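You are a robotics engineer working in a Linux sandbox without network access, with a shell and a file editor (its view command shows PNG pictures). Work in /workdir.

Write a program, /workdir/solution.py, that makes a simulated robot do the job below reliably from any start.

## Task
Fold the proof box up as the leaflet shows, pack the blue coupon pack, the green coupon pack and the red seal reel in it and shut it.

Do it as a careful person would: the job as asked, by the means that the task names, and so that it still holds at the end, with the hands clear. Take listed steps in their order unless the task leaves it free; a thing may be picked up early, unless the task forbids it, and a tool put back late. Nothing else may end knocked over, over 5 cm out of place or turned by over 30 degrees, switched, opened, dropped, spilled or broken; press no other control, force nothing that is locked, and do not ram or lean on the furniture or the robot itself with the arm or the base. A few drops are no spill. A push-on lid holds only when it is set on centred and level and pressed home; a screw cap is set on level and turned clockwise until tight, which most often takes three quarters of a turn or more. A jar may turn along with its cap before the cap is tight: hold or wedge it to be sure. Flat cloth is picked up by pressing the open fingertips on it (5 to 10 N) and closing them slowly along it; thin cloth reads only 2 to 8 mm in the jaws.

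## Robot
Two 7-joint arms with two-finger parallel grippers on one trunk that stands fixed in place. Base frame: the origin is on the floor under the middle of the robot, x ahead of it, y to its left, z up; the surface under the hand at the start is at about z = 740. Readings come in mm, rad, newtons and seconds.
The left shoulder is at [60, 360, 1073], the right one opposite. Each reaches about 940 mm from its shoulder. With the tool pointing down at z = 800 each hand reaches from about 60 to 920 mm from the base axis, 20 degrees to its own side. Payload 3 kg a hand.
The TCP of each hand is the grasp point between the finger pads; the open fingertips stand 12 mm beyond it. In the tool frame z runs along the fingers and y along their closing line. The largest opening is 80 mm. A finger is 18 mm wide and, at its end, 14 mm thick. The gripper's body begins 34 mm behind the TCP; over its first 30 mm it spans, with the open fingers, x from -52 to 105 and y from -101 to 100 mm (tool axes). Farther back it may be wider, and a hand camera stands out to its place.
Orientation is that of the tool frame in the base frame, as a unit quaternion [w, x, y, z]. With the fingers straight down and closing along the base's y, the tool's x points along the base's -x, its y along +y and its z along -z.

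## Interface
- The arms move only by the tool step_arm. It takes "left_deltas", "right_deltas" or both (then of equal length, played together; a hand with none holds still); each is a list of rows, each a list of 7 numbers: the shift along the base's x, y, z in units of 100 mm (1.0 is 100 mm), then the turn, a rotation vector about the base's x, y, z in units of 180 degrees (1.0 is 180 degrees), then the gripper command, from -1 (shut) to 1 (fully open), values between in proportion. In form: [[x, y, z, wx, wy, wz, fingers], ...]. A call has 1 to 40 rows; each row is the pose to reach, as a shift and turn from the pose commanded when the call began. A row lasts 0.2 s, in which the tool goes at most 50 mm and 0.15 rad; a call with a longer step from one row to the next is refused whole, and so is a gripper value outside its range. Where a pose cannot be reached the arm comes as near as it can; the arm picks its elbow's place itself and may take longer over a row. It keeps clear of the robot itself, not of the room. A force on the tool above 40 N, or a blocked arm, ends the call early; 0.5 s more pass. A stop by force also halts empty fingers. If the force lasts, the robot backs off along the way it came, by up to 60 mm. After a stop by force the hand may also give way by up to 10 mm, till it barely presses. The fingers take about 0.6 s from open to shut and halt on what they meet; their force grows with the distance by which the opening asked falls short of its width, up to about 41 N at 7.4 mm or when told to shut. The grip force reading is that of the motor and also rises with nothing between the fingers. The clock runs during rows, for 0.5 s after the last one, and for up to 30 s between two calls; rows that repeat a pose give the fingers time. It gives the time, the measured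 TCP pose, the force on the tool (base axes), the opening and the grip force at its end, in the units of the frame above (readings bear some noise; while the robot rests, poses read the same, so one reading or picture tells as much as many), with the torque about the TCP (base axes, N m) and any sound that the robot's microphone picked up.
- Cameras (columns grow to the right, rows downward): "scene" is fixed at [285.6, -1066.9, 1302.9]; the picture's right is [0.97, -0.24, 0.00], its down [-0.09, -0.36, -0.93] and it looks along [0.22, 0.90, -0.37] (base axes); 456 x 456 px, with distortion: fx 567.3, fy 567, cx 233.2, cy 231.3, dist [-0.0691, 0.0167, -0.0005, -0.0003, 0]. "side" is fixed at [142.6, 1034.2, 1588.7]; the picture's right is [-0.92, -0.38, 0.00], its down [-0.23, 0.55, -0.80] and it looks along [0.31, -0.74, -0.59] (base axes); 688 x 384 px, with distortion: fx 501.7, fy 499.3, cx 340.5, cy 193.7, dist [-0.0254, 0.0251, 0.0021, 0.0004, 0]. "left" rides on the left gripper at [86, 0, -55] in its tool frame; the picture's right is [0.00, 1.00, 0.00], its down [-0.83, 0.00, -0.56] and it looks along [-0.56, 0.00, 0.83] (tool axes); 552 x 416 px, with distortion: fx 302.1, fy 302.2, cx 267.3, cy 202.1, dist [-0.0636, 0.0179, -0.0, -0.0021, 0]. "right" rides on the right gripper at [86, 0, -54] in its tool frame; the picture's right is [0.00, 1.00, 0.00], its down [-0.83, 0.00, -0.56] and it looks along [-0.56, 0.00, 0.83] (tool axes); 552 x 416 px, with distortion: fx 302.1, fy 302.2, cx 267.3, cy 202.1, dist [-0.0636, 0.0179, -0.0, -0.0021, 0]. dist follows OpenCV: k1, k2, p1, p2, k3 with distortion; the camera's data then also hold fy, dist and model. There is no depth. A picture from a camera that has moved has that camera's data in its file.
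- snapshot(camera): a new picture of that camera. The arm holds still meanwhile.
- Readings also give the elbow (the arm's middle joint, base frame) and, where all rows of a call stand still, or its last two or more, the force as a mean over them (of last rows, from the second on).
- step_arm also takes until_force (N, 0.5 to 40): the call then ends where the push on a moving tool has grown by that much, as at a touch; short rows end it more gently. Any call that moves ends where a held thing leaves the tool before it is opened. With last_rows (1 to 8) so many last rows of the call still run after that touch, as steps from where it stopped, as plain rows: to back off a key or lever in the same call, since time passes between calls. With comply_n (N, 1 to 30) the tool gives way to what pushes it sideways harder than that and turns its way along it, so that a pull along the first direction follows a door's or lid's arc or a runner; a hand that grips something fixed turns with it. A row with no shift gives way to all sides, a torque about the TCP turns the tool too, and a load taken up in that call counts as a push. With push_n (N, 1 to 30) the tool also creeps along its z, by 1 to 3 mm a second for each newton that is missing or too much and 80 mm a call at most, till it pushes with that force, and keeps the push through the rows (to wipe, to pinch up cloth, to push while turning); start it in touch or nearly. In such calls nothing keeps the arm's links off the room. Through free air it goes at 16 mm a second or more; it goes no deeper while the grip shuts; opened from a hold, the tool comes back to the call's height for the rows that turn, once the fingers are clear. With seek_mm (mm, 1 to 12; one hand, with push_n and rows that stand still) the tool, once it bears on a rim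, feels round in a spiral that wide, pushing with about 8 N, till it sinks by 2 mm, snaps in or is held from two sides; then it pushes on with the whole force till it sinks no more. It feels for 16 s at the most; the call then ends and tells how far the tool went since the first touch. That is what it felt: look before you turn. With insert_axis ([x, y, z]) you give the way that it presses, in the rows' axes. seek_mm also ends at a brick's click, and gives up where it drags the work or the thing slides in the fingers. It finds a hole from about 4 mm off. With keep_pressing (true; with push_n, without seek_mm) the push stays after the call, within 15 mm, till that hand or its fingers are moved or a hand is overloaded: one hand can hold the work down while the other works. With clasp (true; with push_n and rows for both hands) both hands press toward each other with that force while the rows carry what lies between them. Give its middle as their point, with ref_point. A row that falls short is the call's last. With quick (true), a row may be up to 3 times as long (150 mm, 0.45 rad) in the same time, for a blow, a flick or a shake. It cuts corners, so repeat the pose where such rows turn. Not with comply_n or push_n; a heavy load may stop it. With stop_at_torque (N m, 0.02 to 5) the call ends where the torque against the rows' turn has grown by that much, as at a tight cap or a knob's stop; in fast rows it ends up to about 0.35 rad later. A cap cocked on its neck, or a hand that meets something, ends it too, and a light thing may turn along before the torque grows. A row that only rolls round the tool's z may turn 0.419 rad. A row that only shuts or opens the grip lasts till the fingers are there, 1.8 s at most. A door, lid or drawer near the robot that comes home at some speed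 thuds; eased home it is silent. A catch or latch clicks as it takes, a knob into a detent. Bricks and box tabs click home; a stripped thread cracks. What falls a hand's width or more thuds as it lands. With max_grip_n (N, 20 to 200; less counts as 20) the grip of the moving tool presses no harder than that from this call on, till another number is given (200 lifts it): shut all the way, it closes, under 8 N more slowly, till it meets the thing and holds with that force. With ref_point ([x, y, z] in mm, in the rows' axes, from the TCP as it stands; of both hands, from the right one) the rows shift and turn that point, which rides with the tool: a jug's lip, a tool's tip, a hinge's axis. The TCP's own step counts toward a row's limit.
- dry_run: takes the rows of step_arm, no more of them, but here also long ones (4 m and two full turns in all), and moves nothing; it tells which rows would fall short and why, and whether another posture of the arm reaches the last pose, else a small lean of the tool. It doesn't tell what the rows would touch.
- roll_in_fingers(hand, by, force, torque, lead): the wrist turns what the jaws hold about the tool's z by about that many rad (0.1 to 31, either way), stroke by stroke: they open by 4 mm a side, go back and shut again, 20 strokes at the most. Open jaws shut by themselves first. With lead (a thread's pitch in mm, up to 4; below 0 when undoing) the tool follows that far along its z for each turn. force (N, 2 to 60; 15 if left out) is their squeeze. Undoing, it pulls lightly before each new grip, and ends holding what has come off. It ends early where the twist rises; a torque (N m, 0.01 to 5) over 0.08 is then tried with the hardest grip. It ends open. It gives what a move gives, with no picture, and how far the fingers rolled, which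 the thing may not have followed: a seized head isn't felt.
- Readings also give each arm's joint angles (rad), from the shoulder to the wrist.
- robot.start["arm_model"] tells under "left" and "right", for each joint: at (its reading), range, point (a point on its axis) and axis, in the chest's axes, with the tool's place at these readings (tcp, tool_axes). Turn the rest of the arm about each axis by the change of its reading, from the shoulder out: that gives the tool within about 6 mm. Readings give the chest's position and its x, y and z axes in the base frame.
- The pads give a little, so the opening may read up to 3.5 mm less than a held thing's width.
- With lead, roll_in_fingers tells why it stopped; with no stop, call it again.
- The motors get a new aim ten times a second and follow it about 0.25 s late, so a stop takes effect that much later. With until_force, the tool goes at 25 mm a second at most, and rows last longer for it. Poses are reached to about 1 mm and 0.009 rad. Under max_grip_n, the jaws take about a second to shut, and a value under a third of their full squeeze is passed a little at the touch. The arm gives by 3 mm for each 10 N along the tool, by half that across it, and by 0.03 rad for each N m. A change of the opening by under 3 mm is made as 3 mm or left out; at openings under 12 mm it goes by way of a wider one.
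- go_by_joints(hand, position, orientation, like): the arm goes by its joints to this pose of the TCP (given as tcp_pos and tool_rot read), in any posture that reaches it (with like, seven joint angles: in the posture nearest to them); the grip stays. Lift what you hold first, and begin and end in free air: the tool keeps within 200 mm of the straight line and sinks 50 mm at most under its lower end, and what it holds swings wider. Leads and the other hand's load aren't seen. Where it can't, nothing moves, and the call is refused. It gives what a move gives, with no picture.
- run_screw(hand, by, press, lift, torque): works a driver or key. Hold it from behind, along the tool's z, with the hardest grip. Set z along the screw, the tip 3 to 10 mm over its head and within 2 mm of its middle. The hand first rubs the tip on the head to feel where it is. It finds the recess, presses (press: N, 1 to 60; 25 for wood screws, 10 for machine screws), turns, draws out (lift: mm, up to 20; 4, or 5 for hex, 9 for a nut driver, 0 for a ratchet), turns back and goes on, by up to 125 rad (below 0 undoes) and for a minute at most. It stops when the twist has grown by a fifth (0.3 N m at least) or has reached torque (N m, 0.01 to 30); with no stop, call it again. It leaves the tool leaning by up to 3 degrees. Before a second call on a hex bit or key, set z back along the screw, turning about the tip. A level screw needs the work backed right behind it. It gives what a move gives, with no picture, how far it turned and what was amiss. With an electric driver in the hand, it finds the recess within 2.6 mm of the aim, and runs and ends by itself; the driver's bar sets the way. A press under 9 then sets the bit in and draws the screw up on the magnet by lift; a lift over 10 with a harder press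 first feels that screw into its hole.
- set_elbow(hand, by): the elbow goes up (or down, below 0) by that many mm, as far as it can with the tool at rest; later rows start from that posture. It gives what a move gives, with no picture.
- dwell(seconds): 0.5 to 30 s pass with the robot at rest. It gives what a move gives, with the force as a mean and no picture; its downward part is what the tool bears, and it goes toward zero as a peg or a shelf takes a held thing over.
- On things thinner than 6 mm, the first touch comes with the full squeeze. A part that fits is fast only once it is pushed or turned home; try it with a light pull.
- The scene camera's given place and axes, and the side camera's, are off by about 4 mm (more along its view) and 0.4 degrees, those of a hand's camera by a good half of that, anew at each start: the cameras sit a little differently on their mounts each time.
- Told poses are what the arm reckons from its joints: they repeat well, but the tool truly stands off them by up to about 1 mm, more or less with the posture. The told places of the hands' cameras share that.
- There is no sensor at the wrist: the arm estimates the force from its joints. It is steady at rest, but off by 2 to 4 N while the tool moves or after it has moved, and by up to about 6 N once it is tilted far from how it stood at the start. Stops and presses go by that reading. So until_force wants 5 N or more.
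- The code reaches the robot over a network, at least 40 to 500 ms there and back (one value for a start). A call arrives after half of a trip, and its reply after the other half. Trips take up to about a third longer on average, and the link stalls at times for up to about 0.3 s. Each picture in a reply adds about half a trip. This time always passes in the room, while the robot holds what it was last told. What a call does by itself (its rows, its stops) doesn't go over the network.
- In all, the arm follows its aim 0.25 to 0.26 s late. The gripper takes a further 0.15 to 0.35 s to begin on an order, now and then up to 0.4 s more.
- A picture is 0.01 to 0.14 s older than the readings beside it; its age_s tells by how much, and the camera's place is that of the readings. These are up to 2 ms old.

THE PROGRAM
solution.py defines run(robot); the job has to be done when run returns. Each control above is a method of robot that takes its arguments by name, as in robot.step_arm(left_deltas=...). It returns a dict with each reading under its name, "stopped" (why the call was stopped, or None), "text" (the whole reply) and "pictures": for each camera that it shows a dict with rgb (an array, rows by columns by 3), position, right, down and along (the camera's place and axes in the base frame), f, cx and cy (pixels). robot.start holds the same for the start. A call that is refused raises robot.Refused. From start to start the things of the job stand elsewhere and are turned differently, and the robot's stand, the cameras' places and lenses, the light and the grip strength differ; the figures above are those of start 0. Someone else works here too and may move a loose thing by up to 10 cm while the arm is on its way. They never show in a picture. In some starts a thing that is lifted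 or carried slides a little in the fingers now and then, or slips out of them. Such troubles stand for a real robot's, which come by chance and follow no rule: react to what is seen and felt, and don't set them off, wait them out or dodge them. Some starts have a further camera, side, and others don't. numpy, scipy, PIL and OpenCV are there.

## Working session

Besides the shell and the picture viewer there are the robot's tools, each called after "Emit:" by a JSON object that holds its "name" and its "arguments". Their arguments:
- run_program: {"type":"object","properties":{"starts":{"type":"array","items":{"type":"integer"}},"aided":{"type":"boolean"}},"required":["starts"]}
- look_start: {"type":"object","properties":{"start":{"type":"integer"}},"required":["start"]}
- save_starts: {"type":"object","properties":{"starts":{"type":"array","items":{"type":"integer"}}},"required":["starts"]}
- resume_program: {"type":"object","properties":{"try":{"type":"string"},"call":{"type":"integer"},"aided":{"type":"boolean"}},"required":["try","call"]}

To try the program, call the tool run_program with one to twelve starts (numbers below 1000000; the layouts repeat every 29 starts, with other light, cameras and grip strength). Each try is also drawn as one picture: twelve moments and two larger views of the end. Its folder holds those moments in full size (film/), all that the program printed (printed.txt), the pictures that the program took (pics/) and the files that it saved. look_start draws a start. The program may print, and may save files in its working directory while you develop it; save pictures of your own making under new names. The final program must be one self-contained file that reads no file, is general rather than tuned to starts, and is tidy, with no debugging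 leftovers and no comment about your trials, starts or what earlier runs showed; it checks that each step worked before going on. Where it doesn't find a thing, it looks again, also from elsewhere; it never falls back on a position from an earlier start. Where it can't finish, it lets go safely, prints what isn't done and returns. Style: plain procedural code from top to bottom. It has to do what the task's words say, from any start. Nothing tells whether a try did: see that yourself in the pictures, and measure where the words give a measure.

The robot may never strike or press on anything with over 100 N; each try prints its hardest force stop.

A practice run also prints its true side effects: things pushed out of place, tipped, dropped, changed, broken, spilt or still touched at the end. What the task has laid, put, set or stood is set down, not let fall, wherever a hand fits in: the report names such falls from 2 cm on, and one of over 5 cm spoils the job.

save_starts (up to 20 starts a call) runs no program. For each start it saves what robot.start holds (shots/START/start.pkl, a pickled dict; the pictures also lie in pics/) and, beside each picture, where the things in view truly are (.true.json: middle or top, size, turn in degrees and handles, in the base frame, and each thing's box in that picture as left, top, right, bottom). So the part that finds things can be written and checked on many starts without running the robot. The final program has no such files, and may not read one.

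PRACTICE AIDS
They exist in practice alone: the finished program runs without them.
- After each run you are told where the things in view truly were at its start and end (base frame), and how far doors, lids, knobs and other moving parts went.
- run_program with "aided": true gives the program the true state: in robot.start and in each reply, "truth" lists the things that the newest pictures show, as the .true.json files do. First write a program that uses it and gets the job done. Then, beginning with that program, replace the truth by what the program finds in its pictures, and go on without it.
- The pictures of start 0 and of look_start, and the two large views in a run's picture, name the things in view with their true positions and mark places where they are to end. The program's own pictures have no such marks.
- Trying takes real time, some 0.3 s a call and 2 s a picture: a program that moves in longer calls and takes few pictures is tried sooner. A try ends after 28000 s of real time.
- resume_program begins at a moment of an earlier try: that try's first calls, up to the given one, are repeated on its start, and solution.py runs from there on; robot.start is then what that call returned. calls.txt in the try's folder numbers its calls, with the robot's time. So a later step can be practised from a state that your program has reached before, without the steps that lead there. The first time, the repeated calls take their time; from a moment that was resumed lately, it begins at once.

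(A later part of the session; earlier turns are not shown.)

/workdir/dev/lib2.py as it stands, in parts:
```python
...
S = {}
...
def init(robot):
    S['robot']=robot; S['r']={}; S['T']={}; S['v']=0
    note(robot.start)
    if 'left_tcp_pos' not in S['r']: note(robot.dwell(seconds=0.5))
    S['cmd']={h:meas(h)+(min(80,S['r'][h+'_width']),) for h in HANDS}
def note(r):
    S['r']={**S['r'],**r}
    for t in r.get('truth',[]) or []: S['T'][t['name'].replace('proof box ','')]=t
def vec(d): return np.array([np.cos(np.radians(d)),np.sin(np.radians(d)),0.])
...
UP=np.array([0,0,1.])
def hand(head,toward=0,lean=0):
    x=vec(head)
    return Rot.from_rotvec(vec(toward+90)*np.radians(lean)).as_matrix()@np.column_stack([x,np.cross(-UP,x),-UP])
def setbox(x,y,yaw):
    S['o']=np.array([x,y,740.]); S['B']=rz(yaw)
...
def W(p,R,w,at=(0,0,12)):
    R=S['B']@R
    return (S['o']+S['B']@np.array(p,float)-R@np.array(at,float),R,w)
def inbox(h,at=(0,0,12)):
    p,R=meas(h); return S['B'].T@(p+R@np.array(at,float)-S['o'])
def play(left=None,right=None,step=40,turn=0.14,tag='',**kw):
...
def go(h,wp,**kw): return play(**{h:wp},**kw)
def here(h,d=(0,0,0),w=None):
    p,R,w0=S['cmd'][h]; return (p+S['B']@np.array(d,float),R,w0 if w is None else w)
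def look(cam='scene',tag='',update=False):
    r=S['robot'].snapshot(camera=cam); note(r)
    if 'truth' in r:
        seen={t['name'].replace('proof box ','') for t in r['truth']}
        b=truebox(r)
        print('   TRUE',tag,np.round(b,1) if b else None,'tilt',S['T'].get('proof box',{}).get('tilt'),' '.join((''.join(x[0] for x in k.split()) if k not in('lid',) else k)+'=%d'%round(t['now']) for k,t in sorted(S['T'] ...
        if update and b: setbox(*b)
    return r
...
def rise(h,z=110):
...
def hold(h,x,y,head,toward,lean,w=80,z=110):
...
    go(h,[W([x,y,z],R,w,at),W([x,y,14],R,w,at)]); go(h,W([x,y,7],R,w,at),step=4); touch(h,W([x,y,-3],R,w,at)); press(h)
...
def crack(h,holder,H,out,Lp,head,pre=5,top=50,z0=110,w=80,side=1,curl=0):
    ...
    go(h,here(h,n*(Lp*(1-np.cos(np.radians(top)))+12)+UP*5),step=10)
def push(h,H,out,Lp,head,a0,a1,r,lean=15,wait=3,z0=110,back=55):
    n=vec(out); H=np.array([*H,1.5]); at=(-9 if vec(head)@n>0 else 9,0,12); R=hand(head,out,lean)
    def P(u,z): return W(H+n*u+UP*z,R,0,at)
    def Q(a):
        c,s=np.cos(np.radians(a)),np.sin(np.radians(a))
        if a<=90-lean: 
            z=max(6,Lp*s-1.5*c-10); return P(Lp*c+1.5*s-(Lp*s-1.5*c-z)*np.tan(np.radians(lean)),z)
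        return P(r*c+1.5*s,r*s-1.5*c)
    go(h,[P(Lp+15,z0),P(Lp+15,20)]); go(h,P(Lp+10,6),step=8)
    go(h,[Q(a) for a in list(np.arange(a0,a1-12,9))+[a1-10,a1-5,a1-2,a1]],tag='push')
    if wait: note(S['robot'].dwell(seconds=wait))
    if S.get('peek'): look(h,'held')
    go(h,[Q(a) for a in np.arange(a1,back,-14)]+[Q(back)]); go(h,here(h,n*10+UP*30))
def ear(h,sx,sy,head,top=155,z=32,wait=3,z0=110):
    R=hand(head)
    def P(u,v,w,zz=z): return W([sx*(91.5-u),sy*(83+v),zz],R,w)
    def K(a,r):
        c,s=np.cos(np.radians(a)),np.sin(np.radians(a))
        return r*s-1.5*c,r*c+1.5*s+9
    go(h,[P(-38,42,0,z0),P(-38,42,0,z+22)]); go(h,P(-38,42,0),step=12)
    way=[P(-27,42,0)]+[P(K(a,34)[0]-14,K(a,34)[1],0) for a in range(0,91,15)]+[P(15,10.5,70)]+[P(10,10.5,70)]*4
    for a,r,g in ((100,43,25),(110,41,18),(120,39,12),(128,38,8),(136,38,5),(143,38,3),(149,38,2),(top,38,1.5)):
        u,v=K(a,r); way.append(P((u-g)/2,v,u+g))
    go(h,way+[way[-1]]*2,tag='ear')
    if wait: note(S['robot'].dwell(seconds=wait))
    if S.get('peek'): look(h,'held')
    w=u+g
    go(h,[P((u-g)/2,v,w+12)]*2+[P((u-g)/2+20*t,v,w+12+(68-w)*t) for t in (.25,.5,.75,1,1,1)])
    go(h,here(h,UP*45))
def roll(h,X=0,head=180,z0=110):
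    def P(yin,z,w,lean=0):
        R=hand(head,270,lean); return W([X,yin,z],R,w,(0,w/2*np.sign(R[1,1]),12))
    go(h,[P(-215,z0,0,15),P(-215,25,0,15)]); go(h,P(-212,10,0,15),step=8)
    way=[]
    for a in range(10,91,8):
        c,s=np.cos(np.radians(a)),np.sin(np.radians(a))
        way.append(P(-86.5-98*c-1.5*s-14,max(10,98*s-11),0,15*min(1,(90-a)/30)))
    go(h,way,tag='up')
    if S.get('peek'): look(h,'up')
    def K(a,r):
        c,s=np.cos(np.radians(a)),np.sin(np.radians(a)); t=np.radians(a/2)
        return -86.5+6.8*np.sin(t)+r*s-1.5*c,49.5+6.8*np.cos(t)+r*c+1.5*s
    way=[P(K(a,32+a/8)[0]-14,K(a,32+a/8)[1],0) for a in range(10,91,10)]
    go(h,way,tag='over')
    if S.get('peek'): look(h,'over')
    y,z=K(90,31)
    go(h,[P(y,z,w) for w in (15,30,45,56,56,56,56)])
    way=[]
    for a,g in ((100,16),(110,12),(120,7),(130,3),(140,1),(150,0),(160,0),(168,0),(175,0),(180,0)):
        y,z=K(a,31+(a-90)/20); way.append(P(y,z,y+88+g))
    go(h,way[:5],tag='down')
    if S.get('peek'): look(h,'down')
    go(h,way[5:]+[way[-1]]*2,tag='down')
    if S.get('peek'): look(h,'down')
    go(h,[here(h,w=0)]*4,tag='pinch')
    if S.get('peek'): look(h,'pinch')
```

View /workdir/dev/a.png

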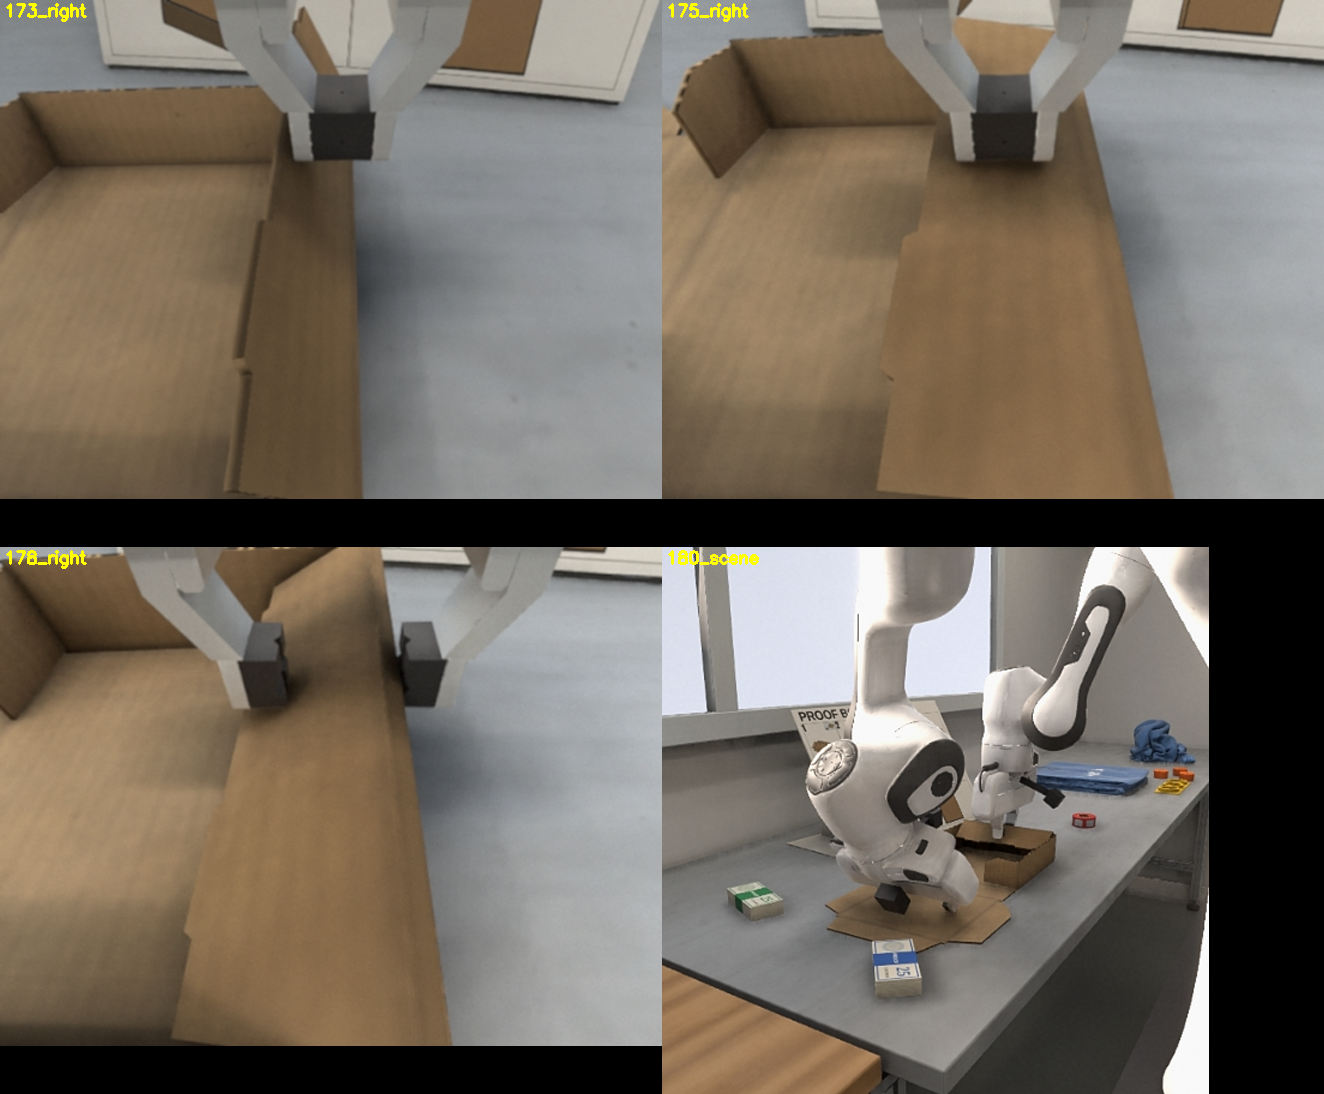

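```bash
cd /workdir; python3 - <<'E'
s=open('dev/lib2.py').read()
a=s.index("def push("); b=s.index("def ear(")
s=s[:a]+'''def push(h,H,out,Lp,head,zend,lean=8,wait=6,z0=110,w=0):
    n=vec(out); H=np.array([*H,0]); at=(-9 if vec(head)@n>0 else 9,0,12)
    def P(u,z,l=lean): return W(H+n*u+UP*z,hand(head,out,l),w,at)
    go(h,[P(Lp+10,z0),P(Lp+10,20)]); go(h,P(Lp+8,6),step=8)
    way=[P(Lp*np.cos(a)+1.5*np.sin(a),max(6,Lp*np.sin(a)-10)) for a in np.radians(np.arange(15,91,12.5))]
    uend=-np.sqrt(Lp**2-(zend-1)**2)
    for a in np.radians(np.arange(100,180,10)):
        if (Lp-9)*np.sin(a)<zend: break
        way.append(P((Lp-9)*np.cos(a),(Lp-9)*np.sin(a),lean/2))
    k=len(way)
    way+=[P(uend+5,zend,0),P(uend-3,zend,0),P(uend-9,zend,0)]
    go(h,way,step=8,tag='push')
    if wait: note(S['robot'].dwell(seconds=wait))
    if S.get('peek'): look(h,'held')
    go(h,way[-2:4:-1]+[P(Lp*.6,Lp*.8)],step=12); go(h,here(h,n*10+UP*30))
'''+s[b:]
a=s.index("    go(h,way[:5],tag='down')")
s=s[:a]+'''    k=0
    for i in range(14):
        r=go(h,way[k:],until_force=14,step=4,tag='down')
        if S.get('peek'): look(h,'down')
        if not r['stopped']: break
        z=inbox(h)[2]; k=max(0,int(np.sum([p[0][2]-752>z for p in way]))-1)
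        go(h,here(h,UP*3))
    go(h,[here(h,w=0)]*4,tag='pinch')
    if S.get('peek'): look(h,'pinch')
'''
open('dev/lib2.py','w').write(s)
E
cat > dev/e2.py <<'E'
def run(robot):
    init(robot); setbox(510,-61,0.75); S['peek']=0
    L,F='left','right'
    play(left=W([0,150,150],hand(220),80),right=W([-150,0,130],hand(180),60))
    hold(L,0,35,270,90,40)
    crack(F,L,(-91.5,0),180,48,180,pre=6,top=55,w=60,side=-1); look(F,update=True)
    go(F,[here(F,UP*80),W([-120,-130,120],hand(180),60),W([150,-130,120],hand(180),60)])
    crack(F,L,(91.5,0),0,48,180,pre=6,top=55,w=60); look(F,update=True)
    go(F,here(F,UP*80)); rise(L)
    hold(L,0,200,270,90,40); S['peek']=1
    push(F,(91.5,45),0,48,180,29); look(F,update=True); rise(F)
    push(F,(-91.5,45),180,48,180,27); look(F,update=True); rise(F); S['peek']=0
    go(F,W([-60,0,130],hand(270),0))
    for sx,sy in ((-1,1),(1,1),(1,-1),(-1,-1)):
        ear(F,sx,sy,270,top=152 if sy>0 else 143); rise(F)
    look(F,update=True)
    rise(L); go(F,W([0,-230,130],hand(270),0)); go(L,W([0,100,130],hand(180),0)); hold(L,0,30,180,90,8,w=0)
    look(L,update=True)
    crack(F,L,(0,-86.5),270,100,270,pre=5,top=60,curl=4); look(F); rise(F); rise(L)
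    go(L,W([0,215,120],hand(220),80)); hold(L,0,215,270,90,40); look(L,update=True); S['peek']=1
    roll(F)
    go(F,[here(F,w=40)]*3); look(F); rise(F); look(F)
E
cat dev/lib2.py dev/e2.py > solution.py
```

```text
(no output)
```

Emit:
{"name": "run_program", "arguments": {"starts": [22], "aided": true}}

```text
start 22: the program ran to its end; ended at 268 s after 171 calls; force stops 0; side effects: proof box lid is still touched; picture: runs/031_start22/film.png
truly, at the start (base frame, mm): proof box middle [510.0, -61.0, 741.0], turned 1.0 degrees; blue coupon pack middle [430.0, 335.0, 750.0], turned 130.0 degrees; proof box inside top [510.0, -59.0, 743.0], turned 1.0 degrees; green coupon pack middle [722.0, 280.0, 750.0], turned 160.0 degrees; red seal reel middle [462.0, -420.0, 751.0], turned 150.0 degrees; leaflet middle [796.0, -174.0, 873.0], turned -97.0 degrees; proof box right front ear middle [627.0, -172.0, 741.0], turned to -0.0 degrees (shut 90.0, open 0.0); proof box inner wall middle [512.0, -226.0, 741.0], turned to 0.0 degrees (shut 90.0, open 0.0); proof box wall top middle [512.0, -199.0, 741.0], turned to -0.0 degrees (shut 90.0, open 0.0); proof box front wall middle [511.0, -172.0, 741.0], turned to -0.0 degrees (shut 90.0, open 0.0); proof box lid flap middle [506.0, 256.0, 741.0], turned to 0.0 degrees (shut 90.0, open 0.0); proof box lid middle [507.0, 155.0, 741.0], turned to 0.0 degrees (shut 90.0, open 0.0); proof box right side middle [626.0, -60.0, 741.0], turned to 0.0 degrees (shut 90.0, open 0.0); proof box left lid wing middle [402.0, 157.0, 741.0], turned to 0.0 degrees (shut 90.0, open 0.0); proof box left front ear middle [396.0, -175.0, 741.0], turned to -0.0 degrees (shut 90.0, open 0.0); proof box right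 lid wing middle [613.0, 160.0, 741.0], turned to 0.0 degrees (shut 90.0, open 0.0)
truly, at the end (base frame, mm): proof box middle [500.0, -59.0, 742.0], turned -2.0 degrees; blue coupon pack middle [430.0, 335.0, 750.0], turned 130.0 degrees; proof box inside top [501.0, -58.0, 743.0], turned -2.0 degrees; green coupon pack middle [722.0, 280.0, 750.0], turned 160.0 degrees; red seal reel middle [462.0, -420.0, 751.0], turned 150.0 degrees; proof box lid middle [509.0, 157.0, 741.0], turned to 0.2 degrees (shut 90.0, open 0.0); proof box inner wall middle [497.0, -152.0, 792.0], turned to 62.9 degrees (shut 90.0, open 0.0); proof box wall top middle [496.0, -175.0, 782.0], turned to 50.3 degrees (shut 90.0, open 0.0); proof box lid flap middle [514.0, 258.0, 741.0], turned to 0.1 degrees (shut 90.0, open 0.0); proof box front wall middle [496.0, -161.0, 760.0], turned to 51.0 degrees (shut 90.0, open 0.0); proof box back wall middle [505.0, 51.0, 742.0], turned to -0.2 degrees (shut 90.0, open 0.0); proof box right lid wing middle [615.0, 156.0, 742.0], turned to 0.2 degrees (shut 90.0, open 0.0); proof box left lid wing middle [404.0, 164.0, 742.0], turned to 0.3 degrees (shut 90.0, open 0.0); proof box right front ear middle [562.0, -149.0, 768.0], turned to 82.7 degrees (shut 90.0, open 0.0); proof box right back ear middle [571.0, 22.0, 768.0], turned to 88.5 degrees (shut 90.0, open 0.0); proof box left back ear middle [390.0, 56.0, 742.0], turned to 1.0 degrees (shut 90.0, open 0.0)
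truly, parts that move: proof box right front ear turns from 90 (shut) to 0 (open) degrees: -0 at the start, -12.3 to 143.3 on the way, 82.7 at the end; proof box inner wall turns from 90 (shut) to 0 (open) degrees: 0 at the start, 0 to 109.9 on the way, 62.9 at the end; proof box wall top turns from 90 (shut) to 0 (open) degrees: -0 at the start, -0 to 87.5 on the way, 50.3 at the end; proof box front wall turns from 90 (shut) to 0 (open) degrees: -0 at the start, -0 to 93.6 on the way, 51 at the end; proof box lid flap turns from 90 (shut) to 0 (open) degrees: 0 at the start, 0 to 0.1 on the way, 0.1 at the end; proof box lid turns from 90 (shut) to 0 (open) degrees: 0 at the start, -0.1 to 0.5 on the way, 0.2 at the end; proof box right side turns from 90 (shut) to 0 (open) degrees: 0 at the start, 0 to 142 on the way, 88.4 at the end; proof box left lid wing turns from 90 (shut) to 0 (open) degrees: 0 at the start, 0 to 0.3 on the way, 0.3 at the end
 w 19.8 
[133] ear r tip [82.7 58.6 31.8] err [ 0.  -0.6 -0.2] rot 0.2 F [1.1 1.5 1. ] w 20.6 
[150] ear r tip [ 80.7 -62.2  32.4] err [0.5 0.3 0.4] rot 0.2 F [ 1.4  0.5 -0.9] w 25.9 
[168] ear r tip [-80.1 -62.5  32.5] err [0.1 0.1 0.5] rot 0.2 F [ 0.5  0.7 -1.1] w 25.6 
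   TRUE  [497.3 -61.3  -2.4] tilt 0 rbe=89
   TRUE  [497.8 -61.7  -2.6] tilt 0 rbe=89 rfe=81 rs=84
crack z 1.0 e 4.3 [7. 7. 6. 5. 7. 8. 3.]
   TRUE  [499.2 -61.2  -2.5] tilt 0 fw=10 rbe=89 rfe=81 rs=84 wt=13
   TRUE  [499.  -61.4  -2.5] tilt 0 fw=10 rbe=89 rfe=81 wt=13
[231] up r tip [   0.1 -103.    88.5] err [ 0.2 -0.9  1.5] rot 0.3 F [ 0.4 -2.4  1.2] w 0.0 
   TRUE up [499.  -61.4  -2.5] tilt 0 fw=68 iw=11 rbe=89 rfe=85 wt=33
[234] over r tip [  0.  -54.3  58.2] err [ 0.  -1.9  2.4] rot 0.1 F [ 0.1 -5.4  9.5] w 0.0 
   TRUE over [499.  -61.3  -2.5] tilt 0 fw=94 iw=16 rfe=116 rs=82 wt=62
[240] down r tip [  0.3 -78.1  22.7] err [0.3 4.8 8.7] rot 1.1 F [-2.2 -3.9  3. ] w 18.1 TOUCH
   TRUE down [499.1 -61.1  -2.5] tilt 0 fw=90 iw=73 rfe=90 rs=89 wt=88
[243] down r tip [  0.8 -77.9  22.1] err [0.8 5.4 8.1] rot 0.8 F [ 0.8 -0.3  0.6] w 18.4 TOUCH
   TRUE down [499.4 -60.7  -2.4] tilt 0 fw=90 iw=80 rfe=91 rs=89 wt=83
[246] down r tip [  0.9 -80.2  21.1] err [0.9 2.8 7.1] rot 0.4 F [-0.5 -2.8  1.8] w 12.8 TOUCH
   TRUE down [499.6 -60.3  -2.4] tilt 0 fw=90 iw=102 rfe=91 rs=88 wt=70
[249] down r tip [  0.9 -78.7  20.6] err [0.8 4.5 6.6] rot 0.6 F [ 0.3 -2.3  1.8] w 15.4 TOUCH
   TRUE down [499.6 -60.3  -2.4] tilt 0 fw=91 iw=94 rfe=92 rs=88 wt=74
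[252] down r tip [  0.1 -78.5  20. ] err [0.1 4.6 6. ] rot 0.2 F [-1.8 -4.9  2.5] w 15.1 TOUCH
   TRUE down [499.9 -59.8  -2.4] tilt 0 fw=90 iw=96 rfe=91 rs=88 wt=73
[256] down r tip [  0.4 -79.7  18.1] err [0.4 3.4 4.1] rot 0.3 F [ 1.  -6.4  2.7] w 12.3 TOUCH
   TRUE down [499.9 -59.3  -2.5] tilt 0 fw=91 iw=105 rfe=91 rs=88 wt=69
[258] down r tip [  0.1 -78.3  17.6] err [0.2 4.8 3.6] rot 0.3 F [-1.7 -4.7  3.2] w 14.8 TOUCH
   TRUE down [500.4 -59.3  -2.4] tilt 0 fw=90 iw=98 rfe=91 rs=88 wt=72
[261] down r tip [  0.2 -79.5  18.1] err [0.1 3.6 4.1] rot 0.5 F [-1.5  1.  11.8] w 11.8 
   TRUE down [500.4 -58.8  -2.4] tilt 0 fw=90 iw=106 rfe=91 rs=88 wt=69
[263] pinch r tip [  0.5 -81.   17.6] err [0.4 2.1 3.6] rot 0.5 F [-2.7 -1.9 14.2] w 8.8 
   TRUE pinch [500.4 -59.3  -2.4] tilt 0 fw=90 iw=110 rfe=90 rs=88 wt=70
   TRUE  [500.4 -59.3  -2.4] tilt 0 fw=88 iw=87 rfe=89 rs=88 wt=68
   TRUE  [500.4 -59.4  -2.4] tilt 0 fw=51 iw=63 lbe=1 rbe=88 rfe=83 wt=50
```

```bash
cd /workdir; ls; ls runs | tail -5; cat dev/lib2.py
```

```text
dev
pics
runs
shots
solution.py
start0
027_start22
028_start22
029_start22
030_start22
031_start22
import numpy as np, cv2
from scipy.spatial.transform import Rotation as Rot
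S = {}
np.set_printoptions(suppress=True,precision=1)
HANDS=('left','right')
def quat2R(q): return Rot.from_quat([q[1],q[2],q[3],q[0]]).as_matrix()
def meas(h): return np.array(S['r'][h+'_tcp_pos'],float),quat2R(S['r'][h+'_tool_rot'])
def init(robot):
    S['robot']=robot; S['r']={}; S['T']={}; S['v']=0
    note(robot.start)
    if 'left_tcp_pos' not in S['r']: note(robot.dwell(seconds=0.5))
    S['cmd']={h:meas(h)+(min(80,S['r'][h+'_width']),) for h in HANDS}
def note(r):
    S['r']={**S['r'],**r}
    for t in r.get('truth',[]) or []: S['T'][t['name'].replace('proof box ','')]=t
def vec(d): return np.array([np.cos(np.radians(d)),np.sin(np.radians(d)),0.])
def rz(d): return Rot.from_euler('z',d,degrees=True).as_matrix()
UP=np.array([0,0,1.])
def hand(head,toward=0,lean=0):
    x=vec(head)
    return Rot.from_rotvec(vec(toward+90)*np.radians(lean)).as_matrix()@np.column_stack([x,np.cross(-UP,x),-UP])
def setbox(x,y,yaw):
    S['o']=np.array([x,y,740.]); S['B']=rz(yaw)
PIV={'right front ear':(115.5,-83),'left front ear':(-115.5,-83),'right side':(91.5,0),'left side':(-91.5,0),'front wall':(0,-86.5),'back wall':(0,86.5)}
def truebox(r):
    T={t['name'].replace('proof box ',''):t for t in r['truth']}
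    P=[(0,0)] if 'proof box' in T else []; Q=[T['proof box']['centre'][:2]] if P else []
    for n in ('right side','left side','front wall','back wall'):
        if n in T: P.append(PIV[n]); Q.append(T[n]['pivot'][:2])
    if 'lid' in T and abs(T.get('back wall',{'now':9})['now'])<3: P.append((0,134.5)); Q.append(T['lid']['pivot'][:2])
    if 'lid flap' in T and abs(T['lid flap']['pivot'][2]-741.5)<3: P.append((0,297.7)); Q.append(T['lid flap']['pivot'][:2])
    if len(P)<3: return None
    P=np.array(P,float)@[1,1j]; Q=np.array(Q,float)@[1,1j]
    e=np.sum((Q-Q.mean())*np.conj(P-P.mean())); e/=abs(e); o=Q.mean()-e*P.mean()
    return o.real,o.imag,np.degrees(np.angle(e))
def W(p,R,w,at=(0,0,12)):
    R=S['B']@R
    return (S['o']+S['B']@np.array(p,float)-R@np.array(at,float),R,w)
def inbox(h,at=(0,0,12)):
    p,R=meas(h); return S['B'].T@(p+R@np.array(at,float)-S['o'])
def play(left=None,right=None,step=40,turn=0.14,tag='',**kw):
    ways={h:(w if isinstance(w,list) else [w]) for h,w in (('left',left),('right',right)) if w is not None}
    n=max(len(w) for w in ways.values())
    for h in ways: ways[h]=[S['cmd'][h]]+ways[h]+[ways[h][-1]]*(n-len(ways[h]))
    seq={h:[] for h in ways}
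    for i in range(n):
        k=1
        for w in ways.values():
            k=max(k,np.linalg.norm(w[i+1][0]-w[i][0])/step,Rot.from_matrix(w[i+1][1]@w[i][1].T).magnitude()/turn)
        k=int(np.ceil(k-1e-6))
        for h,w in ways.items():
            rv=Rot.from_matrix(w[i+1][1]@w[i][1].T).as_rotvec()
            for j in range(1,k+1):
                t=j/k
                seq[h].append((w[i][0]*(1-t)+w[i+1][0]*t,Rot.from_rotvec(rv*t).as_matrix()@w[i][1],w[i][2]*(1-t)+w[i+1][2]*t))
    m=len(next(iter(seq.values())))
    for a in range(0,m,40):
        args={}
        for h in seq:
            p0,R0,_=S['cmd'][h]
            args[h+'_deltas']=[[float(v) for v in list((p-p0)/100)+list(Rot.from_matrix(R@R0.T).as_rotvec()/np.pi)+[np.clip(w/40-1,-1,1)]] for p,R,w in seq[h][a:a+40]]
        r=S['robot'].step_arm(**args,**kw); note(r)
        short='out of reach' in r['text']
        for h in seq:
            S['cmd'][h]=seq[h][a:a+40][-1]
            if r['stopped'] or 'push_n' in kw or 'comply_n' in kw or short: S['cmd'][h]=meas(h)+(S['cmd'][h][2],)
        if r['stopped'] or short: break
    extra=[l for l in r['text'].split('\n') if not l.startswith(('time','left_','right_','chest','stopped','left joints','right joints','stops so far','truth'))]
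    bad=short or (r['stopped'] and 'as much' not in r['stopped'])
    for h in (seq if (tag or S['v'] or bad or any('click' in l or 'thud' in l for l in extra)) else []):
        e=meas(h)[0]-seq[h][-1][0]
        print(f"[{r['time']:.0f}] {tag} {h[0]} tip",np.round(inbox(h),1),'err',np.round(S['B'].T@e,1),'rot %.1f'%np.degrees(Rot.from_matrix(meas(h)[1]@seq[h][-1][1].T).magnitude()),'F',np.round(S['B'].T@np.array(r[h+'_force']),1),'w',r[h+'_width'],('TOUCH' if 'as much as was asked' in r['stopped'] else r['stopped'][:90]) if r['stopped'] else '',*[l[:150] for l in extra])
    if bad and S.get('strict',1): look('scene'); raise SystemExit
    return r
def go(h,wp,**kw): return play(**{h:wp},**kw)
def here(h,d=(0,0,0),w=None):
    p,R,w0=S['cmd'][h]; return (p+S['B']@np.array(d,float),R,w0 if w is None else w)
def look(cam='scene',tag='',update=False):
    r=S['robot'].snapshot(camera=cam); note(r)
    if 'truth' in r:
        seen={t['name'].replace('proof box ','') for t in r['truth']}
        b=truebox(r)
        print('   TRUE',tag,np.round(b,1) if b else None,'tilt',S['T'].get('proof box',{}).get('tilt'),' '.join((''.join(x[0] for x in k.split()) if k not in('lid',) else k)+'=%d'%round(t['now']) for k,t in sorted(S['T'].items()) if 'now' in t and k in seen and abs(t['now'])>0.6))
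        if update and b: setbox(*b)
    return r
def touch(h,wp,step=1.5,f=6,tag=''): return go(h,wp,until_force=f,step=step,tag=tag)
def press(h,n=22): go(h,[here(h)]*3,push_n=n,keep_pressing=True,insert_axis=[0,0,-1])
def rise(h,z=110):
    go(h,here(h,[0,0,8]),step=4); go(h,[here(h,[0,0,max(0,z-inbox(h)[2])])]*2); S['cmd'][h]=meas(h)+(S['cmd'][h][2],)
def hold(h,x,y,head,toward,lean,w=80,z=110):
    R=hand(head,toward,lean); at=(-9 if abs((head-toward)%360-180)<45 else 0,0,12)
    go(h,[W([x,y,z],R,w,at),W([x,y,14],R,w,at)]); go(h,W([x,y,7],R,w,at),step=4); touch(h,W([x,y,-3],R,w,at)); press(h)
def rot(axis,deg): return Rot.from_rotvec(np.array(axis,float)*np.radians(deg)).as_matrix()
def crack(h,holder,H,out,Lp,head,pre=5,top=50,z0=110,w=80,side=1,curl=0):
    n=vec(out); t=vec(out+90)*side; H=np.array([*H,0.]); R0=hand(head,out,0.5); half=w/2+14
    fx=-9 if vec(head)@n>0 else 9; fy=half*np.sign(R0[:,1]@t); A=(fx,fy,12); B=(fx,-fy,12)
    skew=np.degrees(5/(2*half))
    def P(r,z,yaw=skew,drop=0,at=A,lean=0):
        R=rot(vec(out+90),lean)@rot(n*side,np.degrees(np.arcsin(drop/(2*half))))@rot(UP*side,yaw)@R0
        return W(H+n*r+UP*z+t*(half if at is A else -half),R,w,at)
    go(h,[P(Lp+7,z0),P(Lp+7,12)]); go(h,P(Lp+7,4,drop=-1),step=4)
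    touch(h,P(Lp+7,-5,drop=-1)); z=inbox(h,A)[2]+0.4
    go(h,P(Lp+7,z,drop=-1)); f0=np.array(S['r'][h+'_force'])
    def F(): return (S['r'][h+'_force']-f0)@S['B']@n
    press(holder)
    touch(h,P(Lp-10,z,drop=-1),f=7,step=2); e=(inbox(h,A)-H)@n
    def reach(dz): return e-Lp+np.sqrt((Lp-pre)**2-dz*dz)
    go(h,[P(e-pre*k,z,drop=-1) for k in (.3,.57,.85,1)]); fs=[F()]
    for dz in (2,4.5,8,12):
        go(h,P(reach(dz),z+dz,drop=dz-3),step=2); fs.append(F())
    if S.get('peek'): look(h,'12')
    r=reach(12)
    go(h,[P(r,z+12,skew/2,9),P(r,z+12,0,9)]); fs.append(F())
    go(h,[P(r,z+3,-skew/2,9,B),P(r+1,z+3,-skew,9,B)]); fs.append(F())
    print('crack z %.1f e %.1f'%(z,e-Lp),np.round(fs))
    if S.get('peek'): look(h,'B')
    way=[]
    for a in np.linspace(np.degrees(12/Lp),top,9)[1:]:
        rr=Lp-2-curl*a/top; way.append(P(e-Lp+rr*np.cos(np.radians(a))-1.5,z+rr*np.sin(np.radians(a))-10,-skew,9,B,lean=0))
    go(h,way,step=8)
    if S.get('peek'): look(h,'held')
    go(h,here(h,n*(Lp*(1-np.cos(np.radians(top)))+12)+UP*5),step=10)
def push(h,H,out,Lp,head,zend,lean=8,wait=6,z0=110,w=0):
    n=vec(out); H=np.array([*H,0]); at=(-9 if vec(head)@n>0 else 9,0,12)
    def P(u,z,l=lean): return W(H+n*u+UP*z,hand(head,out,l),w,at)
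    go(h,[P(Lp+10,z0),P(Lp+10,20)]); go(h,P(Lp+8,6),step=8)
    way=[P(Lp*np.cos(a)+1.5*np.sin(a),max(6,Lp*np.sin(a)-10)) for a in np.radians(np.arange(15,91,12.5))]
    uend=-np.sqrt(Lp**2-(zend-1)**2)
    for a in np.radians(np.arange(100,180,10)):
        if (Lp-9)*np.sin(a)<zend: break
        way.append(P((Lp-9)*np.cos(a),(Lp-9)*np.sin(a),lean/2))
    k=len(way)
    way+=[P(uend+5,zend,0),P(uend-3,zend,0),P(uend-9,zend,0)]
    go(h,way,step=8,tag='push')
    if wait: note(S['robot'].dwell(seconds=wait))
    if S.get('peek'): look(h,'held')
    go(h,way[-2:4:-1]+[P(Lp*.6,Lp*.8)],step=12); go(h,here(h,n*10+UP*30))
def ear(h,sx,sy,head,top=155,z=32,wait=3,z0=110):
    R=hand(head)
    def P(u,v,w,zz=z): return W([sx*(91.5-u),sy*(83+v),zz],R,w)
    def K(a,r):
        c,s=np.cos(np.radians(a)),np.sin(np.radians(a))
        return r*s-1.5*c,r*c+1.5*s+9
    go(h,[P(-38,42,0,z0),P(-38,42,0,z+22)]); go(h,P(-38,42,0),step=12)
    way=[P(-27,42,0)]+[P(K(a,34)[0]-14,K(a,34)[1],0) for a in range(0,91,15)]+[P(15,10.5,70)]+[P(10,10.5,70)]*4
    for a,r,g in ((100,43,25),(110,41,18),(120,39,12),(128,38,8),(136,38,5),(143,38,3),(149,38,2),(top,38,1.5)):
        u,v=K(a,r); way.append(P((u-g)/2,v,u+g))
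    go(h,way+[way[-1]]*2,tag='ear')
    if wait: note(S['robot'].dwell(seconds=wait))
    if S.get('peek'): look(h,'held')
    w=u+g
    go(h,[P((u-g)/2,v,w+12)]*2+[P((u-g)/2+20*t,v,w+12+(68-w)*t) for t in (.25,.5,.75,1,1,1)])
    go(h,here(h,UP*45))
def roll(h,X=0,head=180,z0=110):
    def P(yin,z,w,lean=0):
        R=hand(head,270,lean); return W([X,yin,z],R,w,(0,w/2*np.sign(R[1,1]),12))
    go(h,[P(-215,z0,0,15),P(-215,25,0,15)]); go(h,P(-212,10,0,15),step=8)
    way=[]
    for a in range(10,91,8):
        c,s=np.cos(np.radians(a)),np.sin(np.radians(a))
        way.append(P(-86.5-98*c-1.5*s-14,max(10,98*s-11),0,15*min(1,(90-a)/30)))
    go(h,way,tag='up')
    if S.get('peek'): look(h,'up')
    def K(a,r):
        c,s=np.cos(np.radians(a)),np.sin(np.radians(a)); t=np.radians(a/2)
        return -86.5+6.8*np.sin(t)+r*s-1.5*c,49.5+6.8*np.cos(t)+r*c+1.5*s
    way=[P(K(a,32+a/8)[0]-14,K(a,32+a/8)[1],0) for a in range(10,91,10)]
    go(h,way,tag='over')
    if S.get('peek'): look(h,'over')
    y,z=K(90,31)
    go(h,[P(y,z,w) for w in (15,30,45,56,56,56,56)])
    way=[]
    for a,g in ((100,16),(110,12),(120,7),(130,3),(140,1),(150,0),(160,0),(168,0),(175,0),(180,0)):
        y,z=K(a,31+(a-90)/20); way.append(P(y,z,y+88+g))
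    k=0
    for i in range(14):
        r=go(h,way[k:],until_force=14,step=4,tag='down')
        if S.get('peek'): look(h,'down')
        if not r['stopped']: break
        z=inbox(h)[2]; k=max(0,int(np.sum([p[0][2]-752>z for p in way]))-1)
        go(h,here(h,UP*3))
    go(h,[here(h,w=0)]*4,tag='pinch')
    if S.get('peek'): look(h,'pinch')
```

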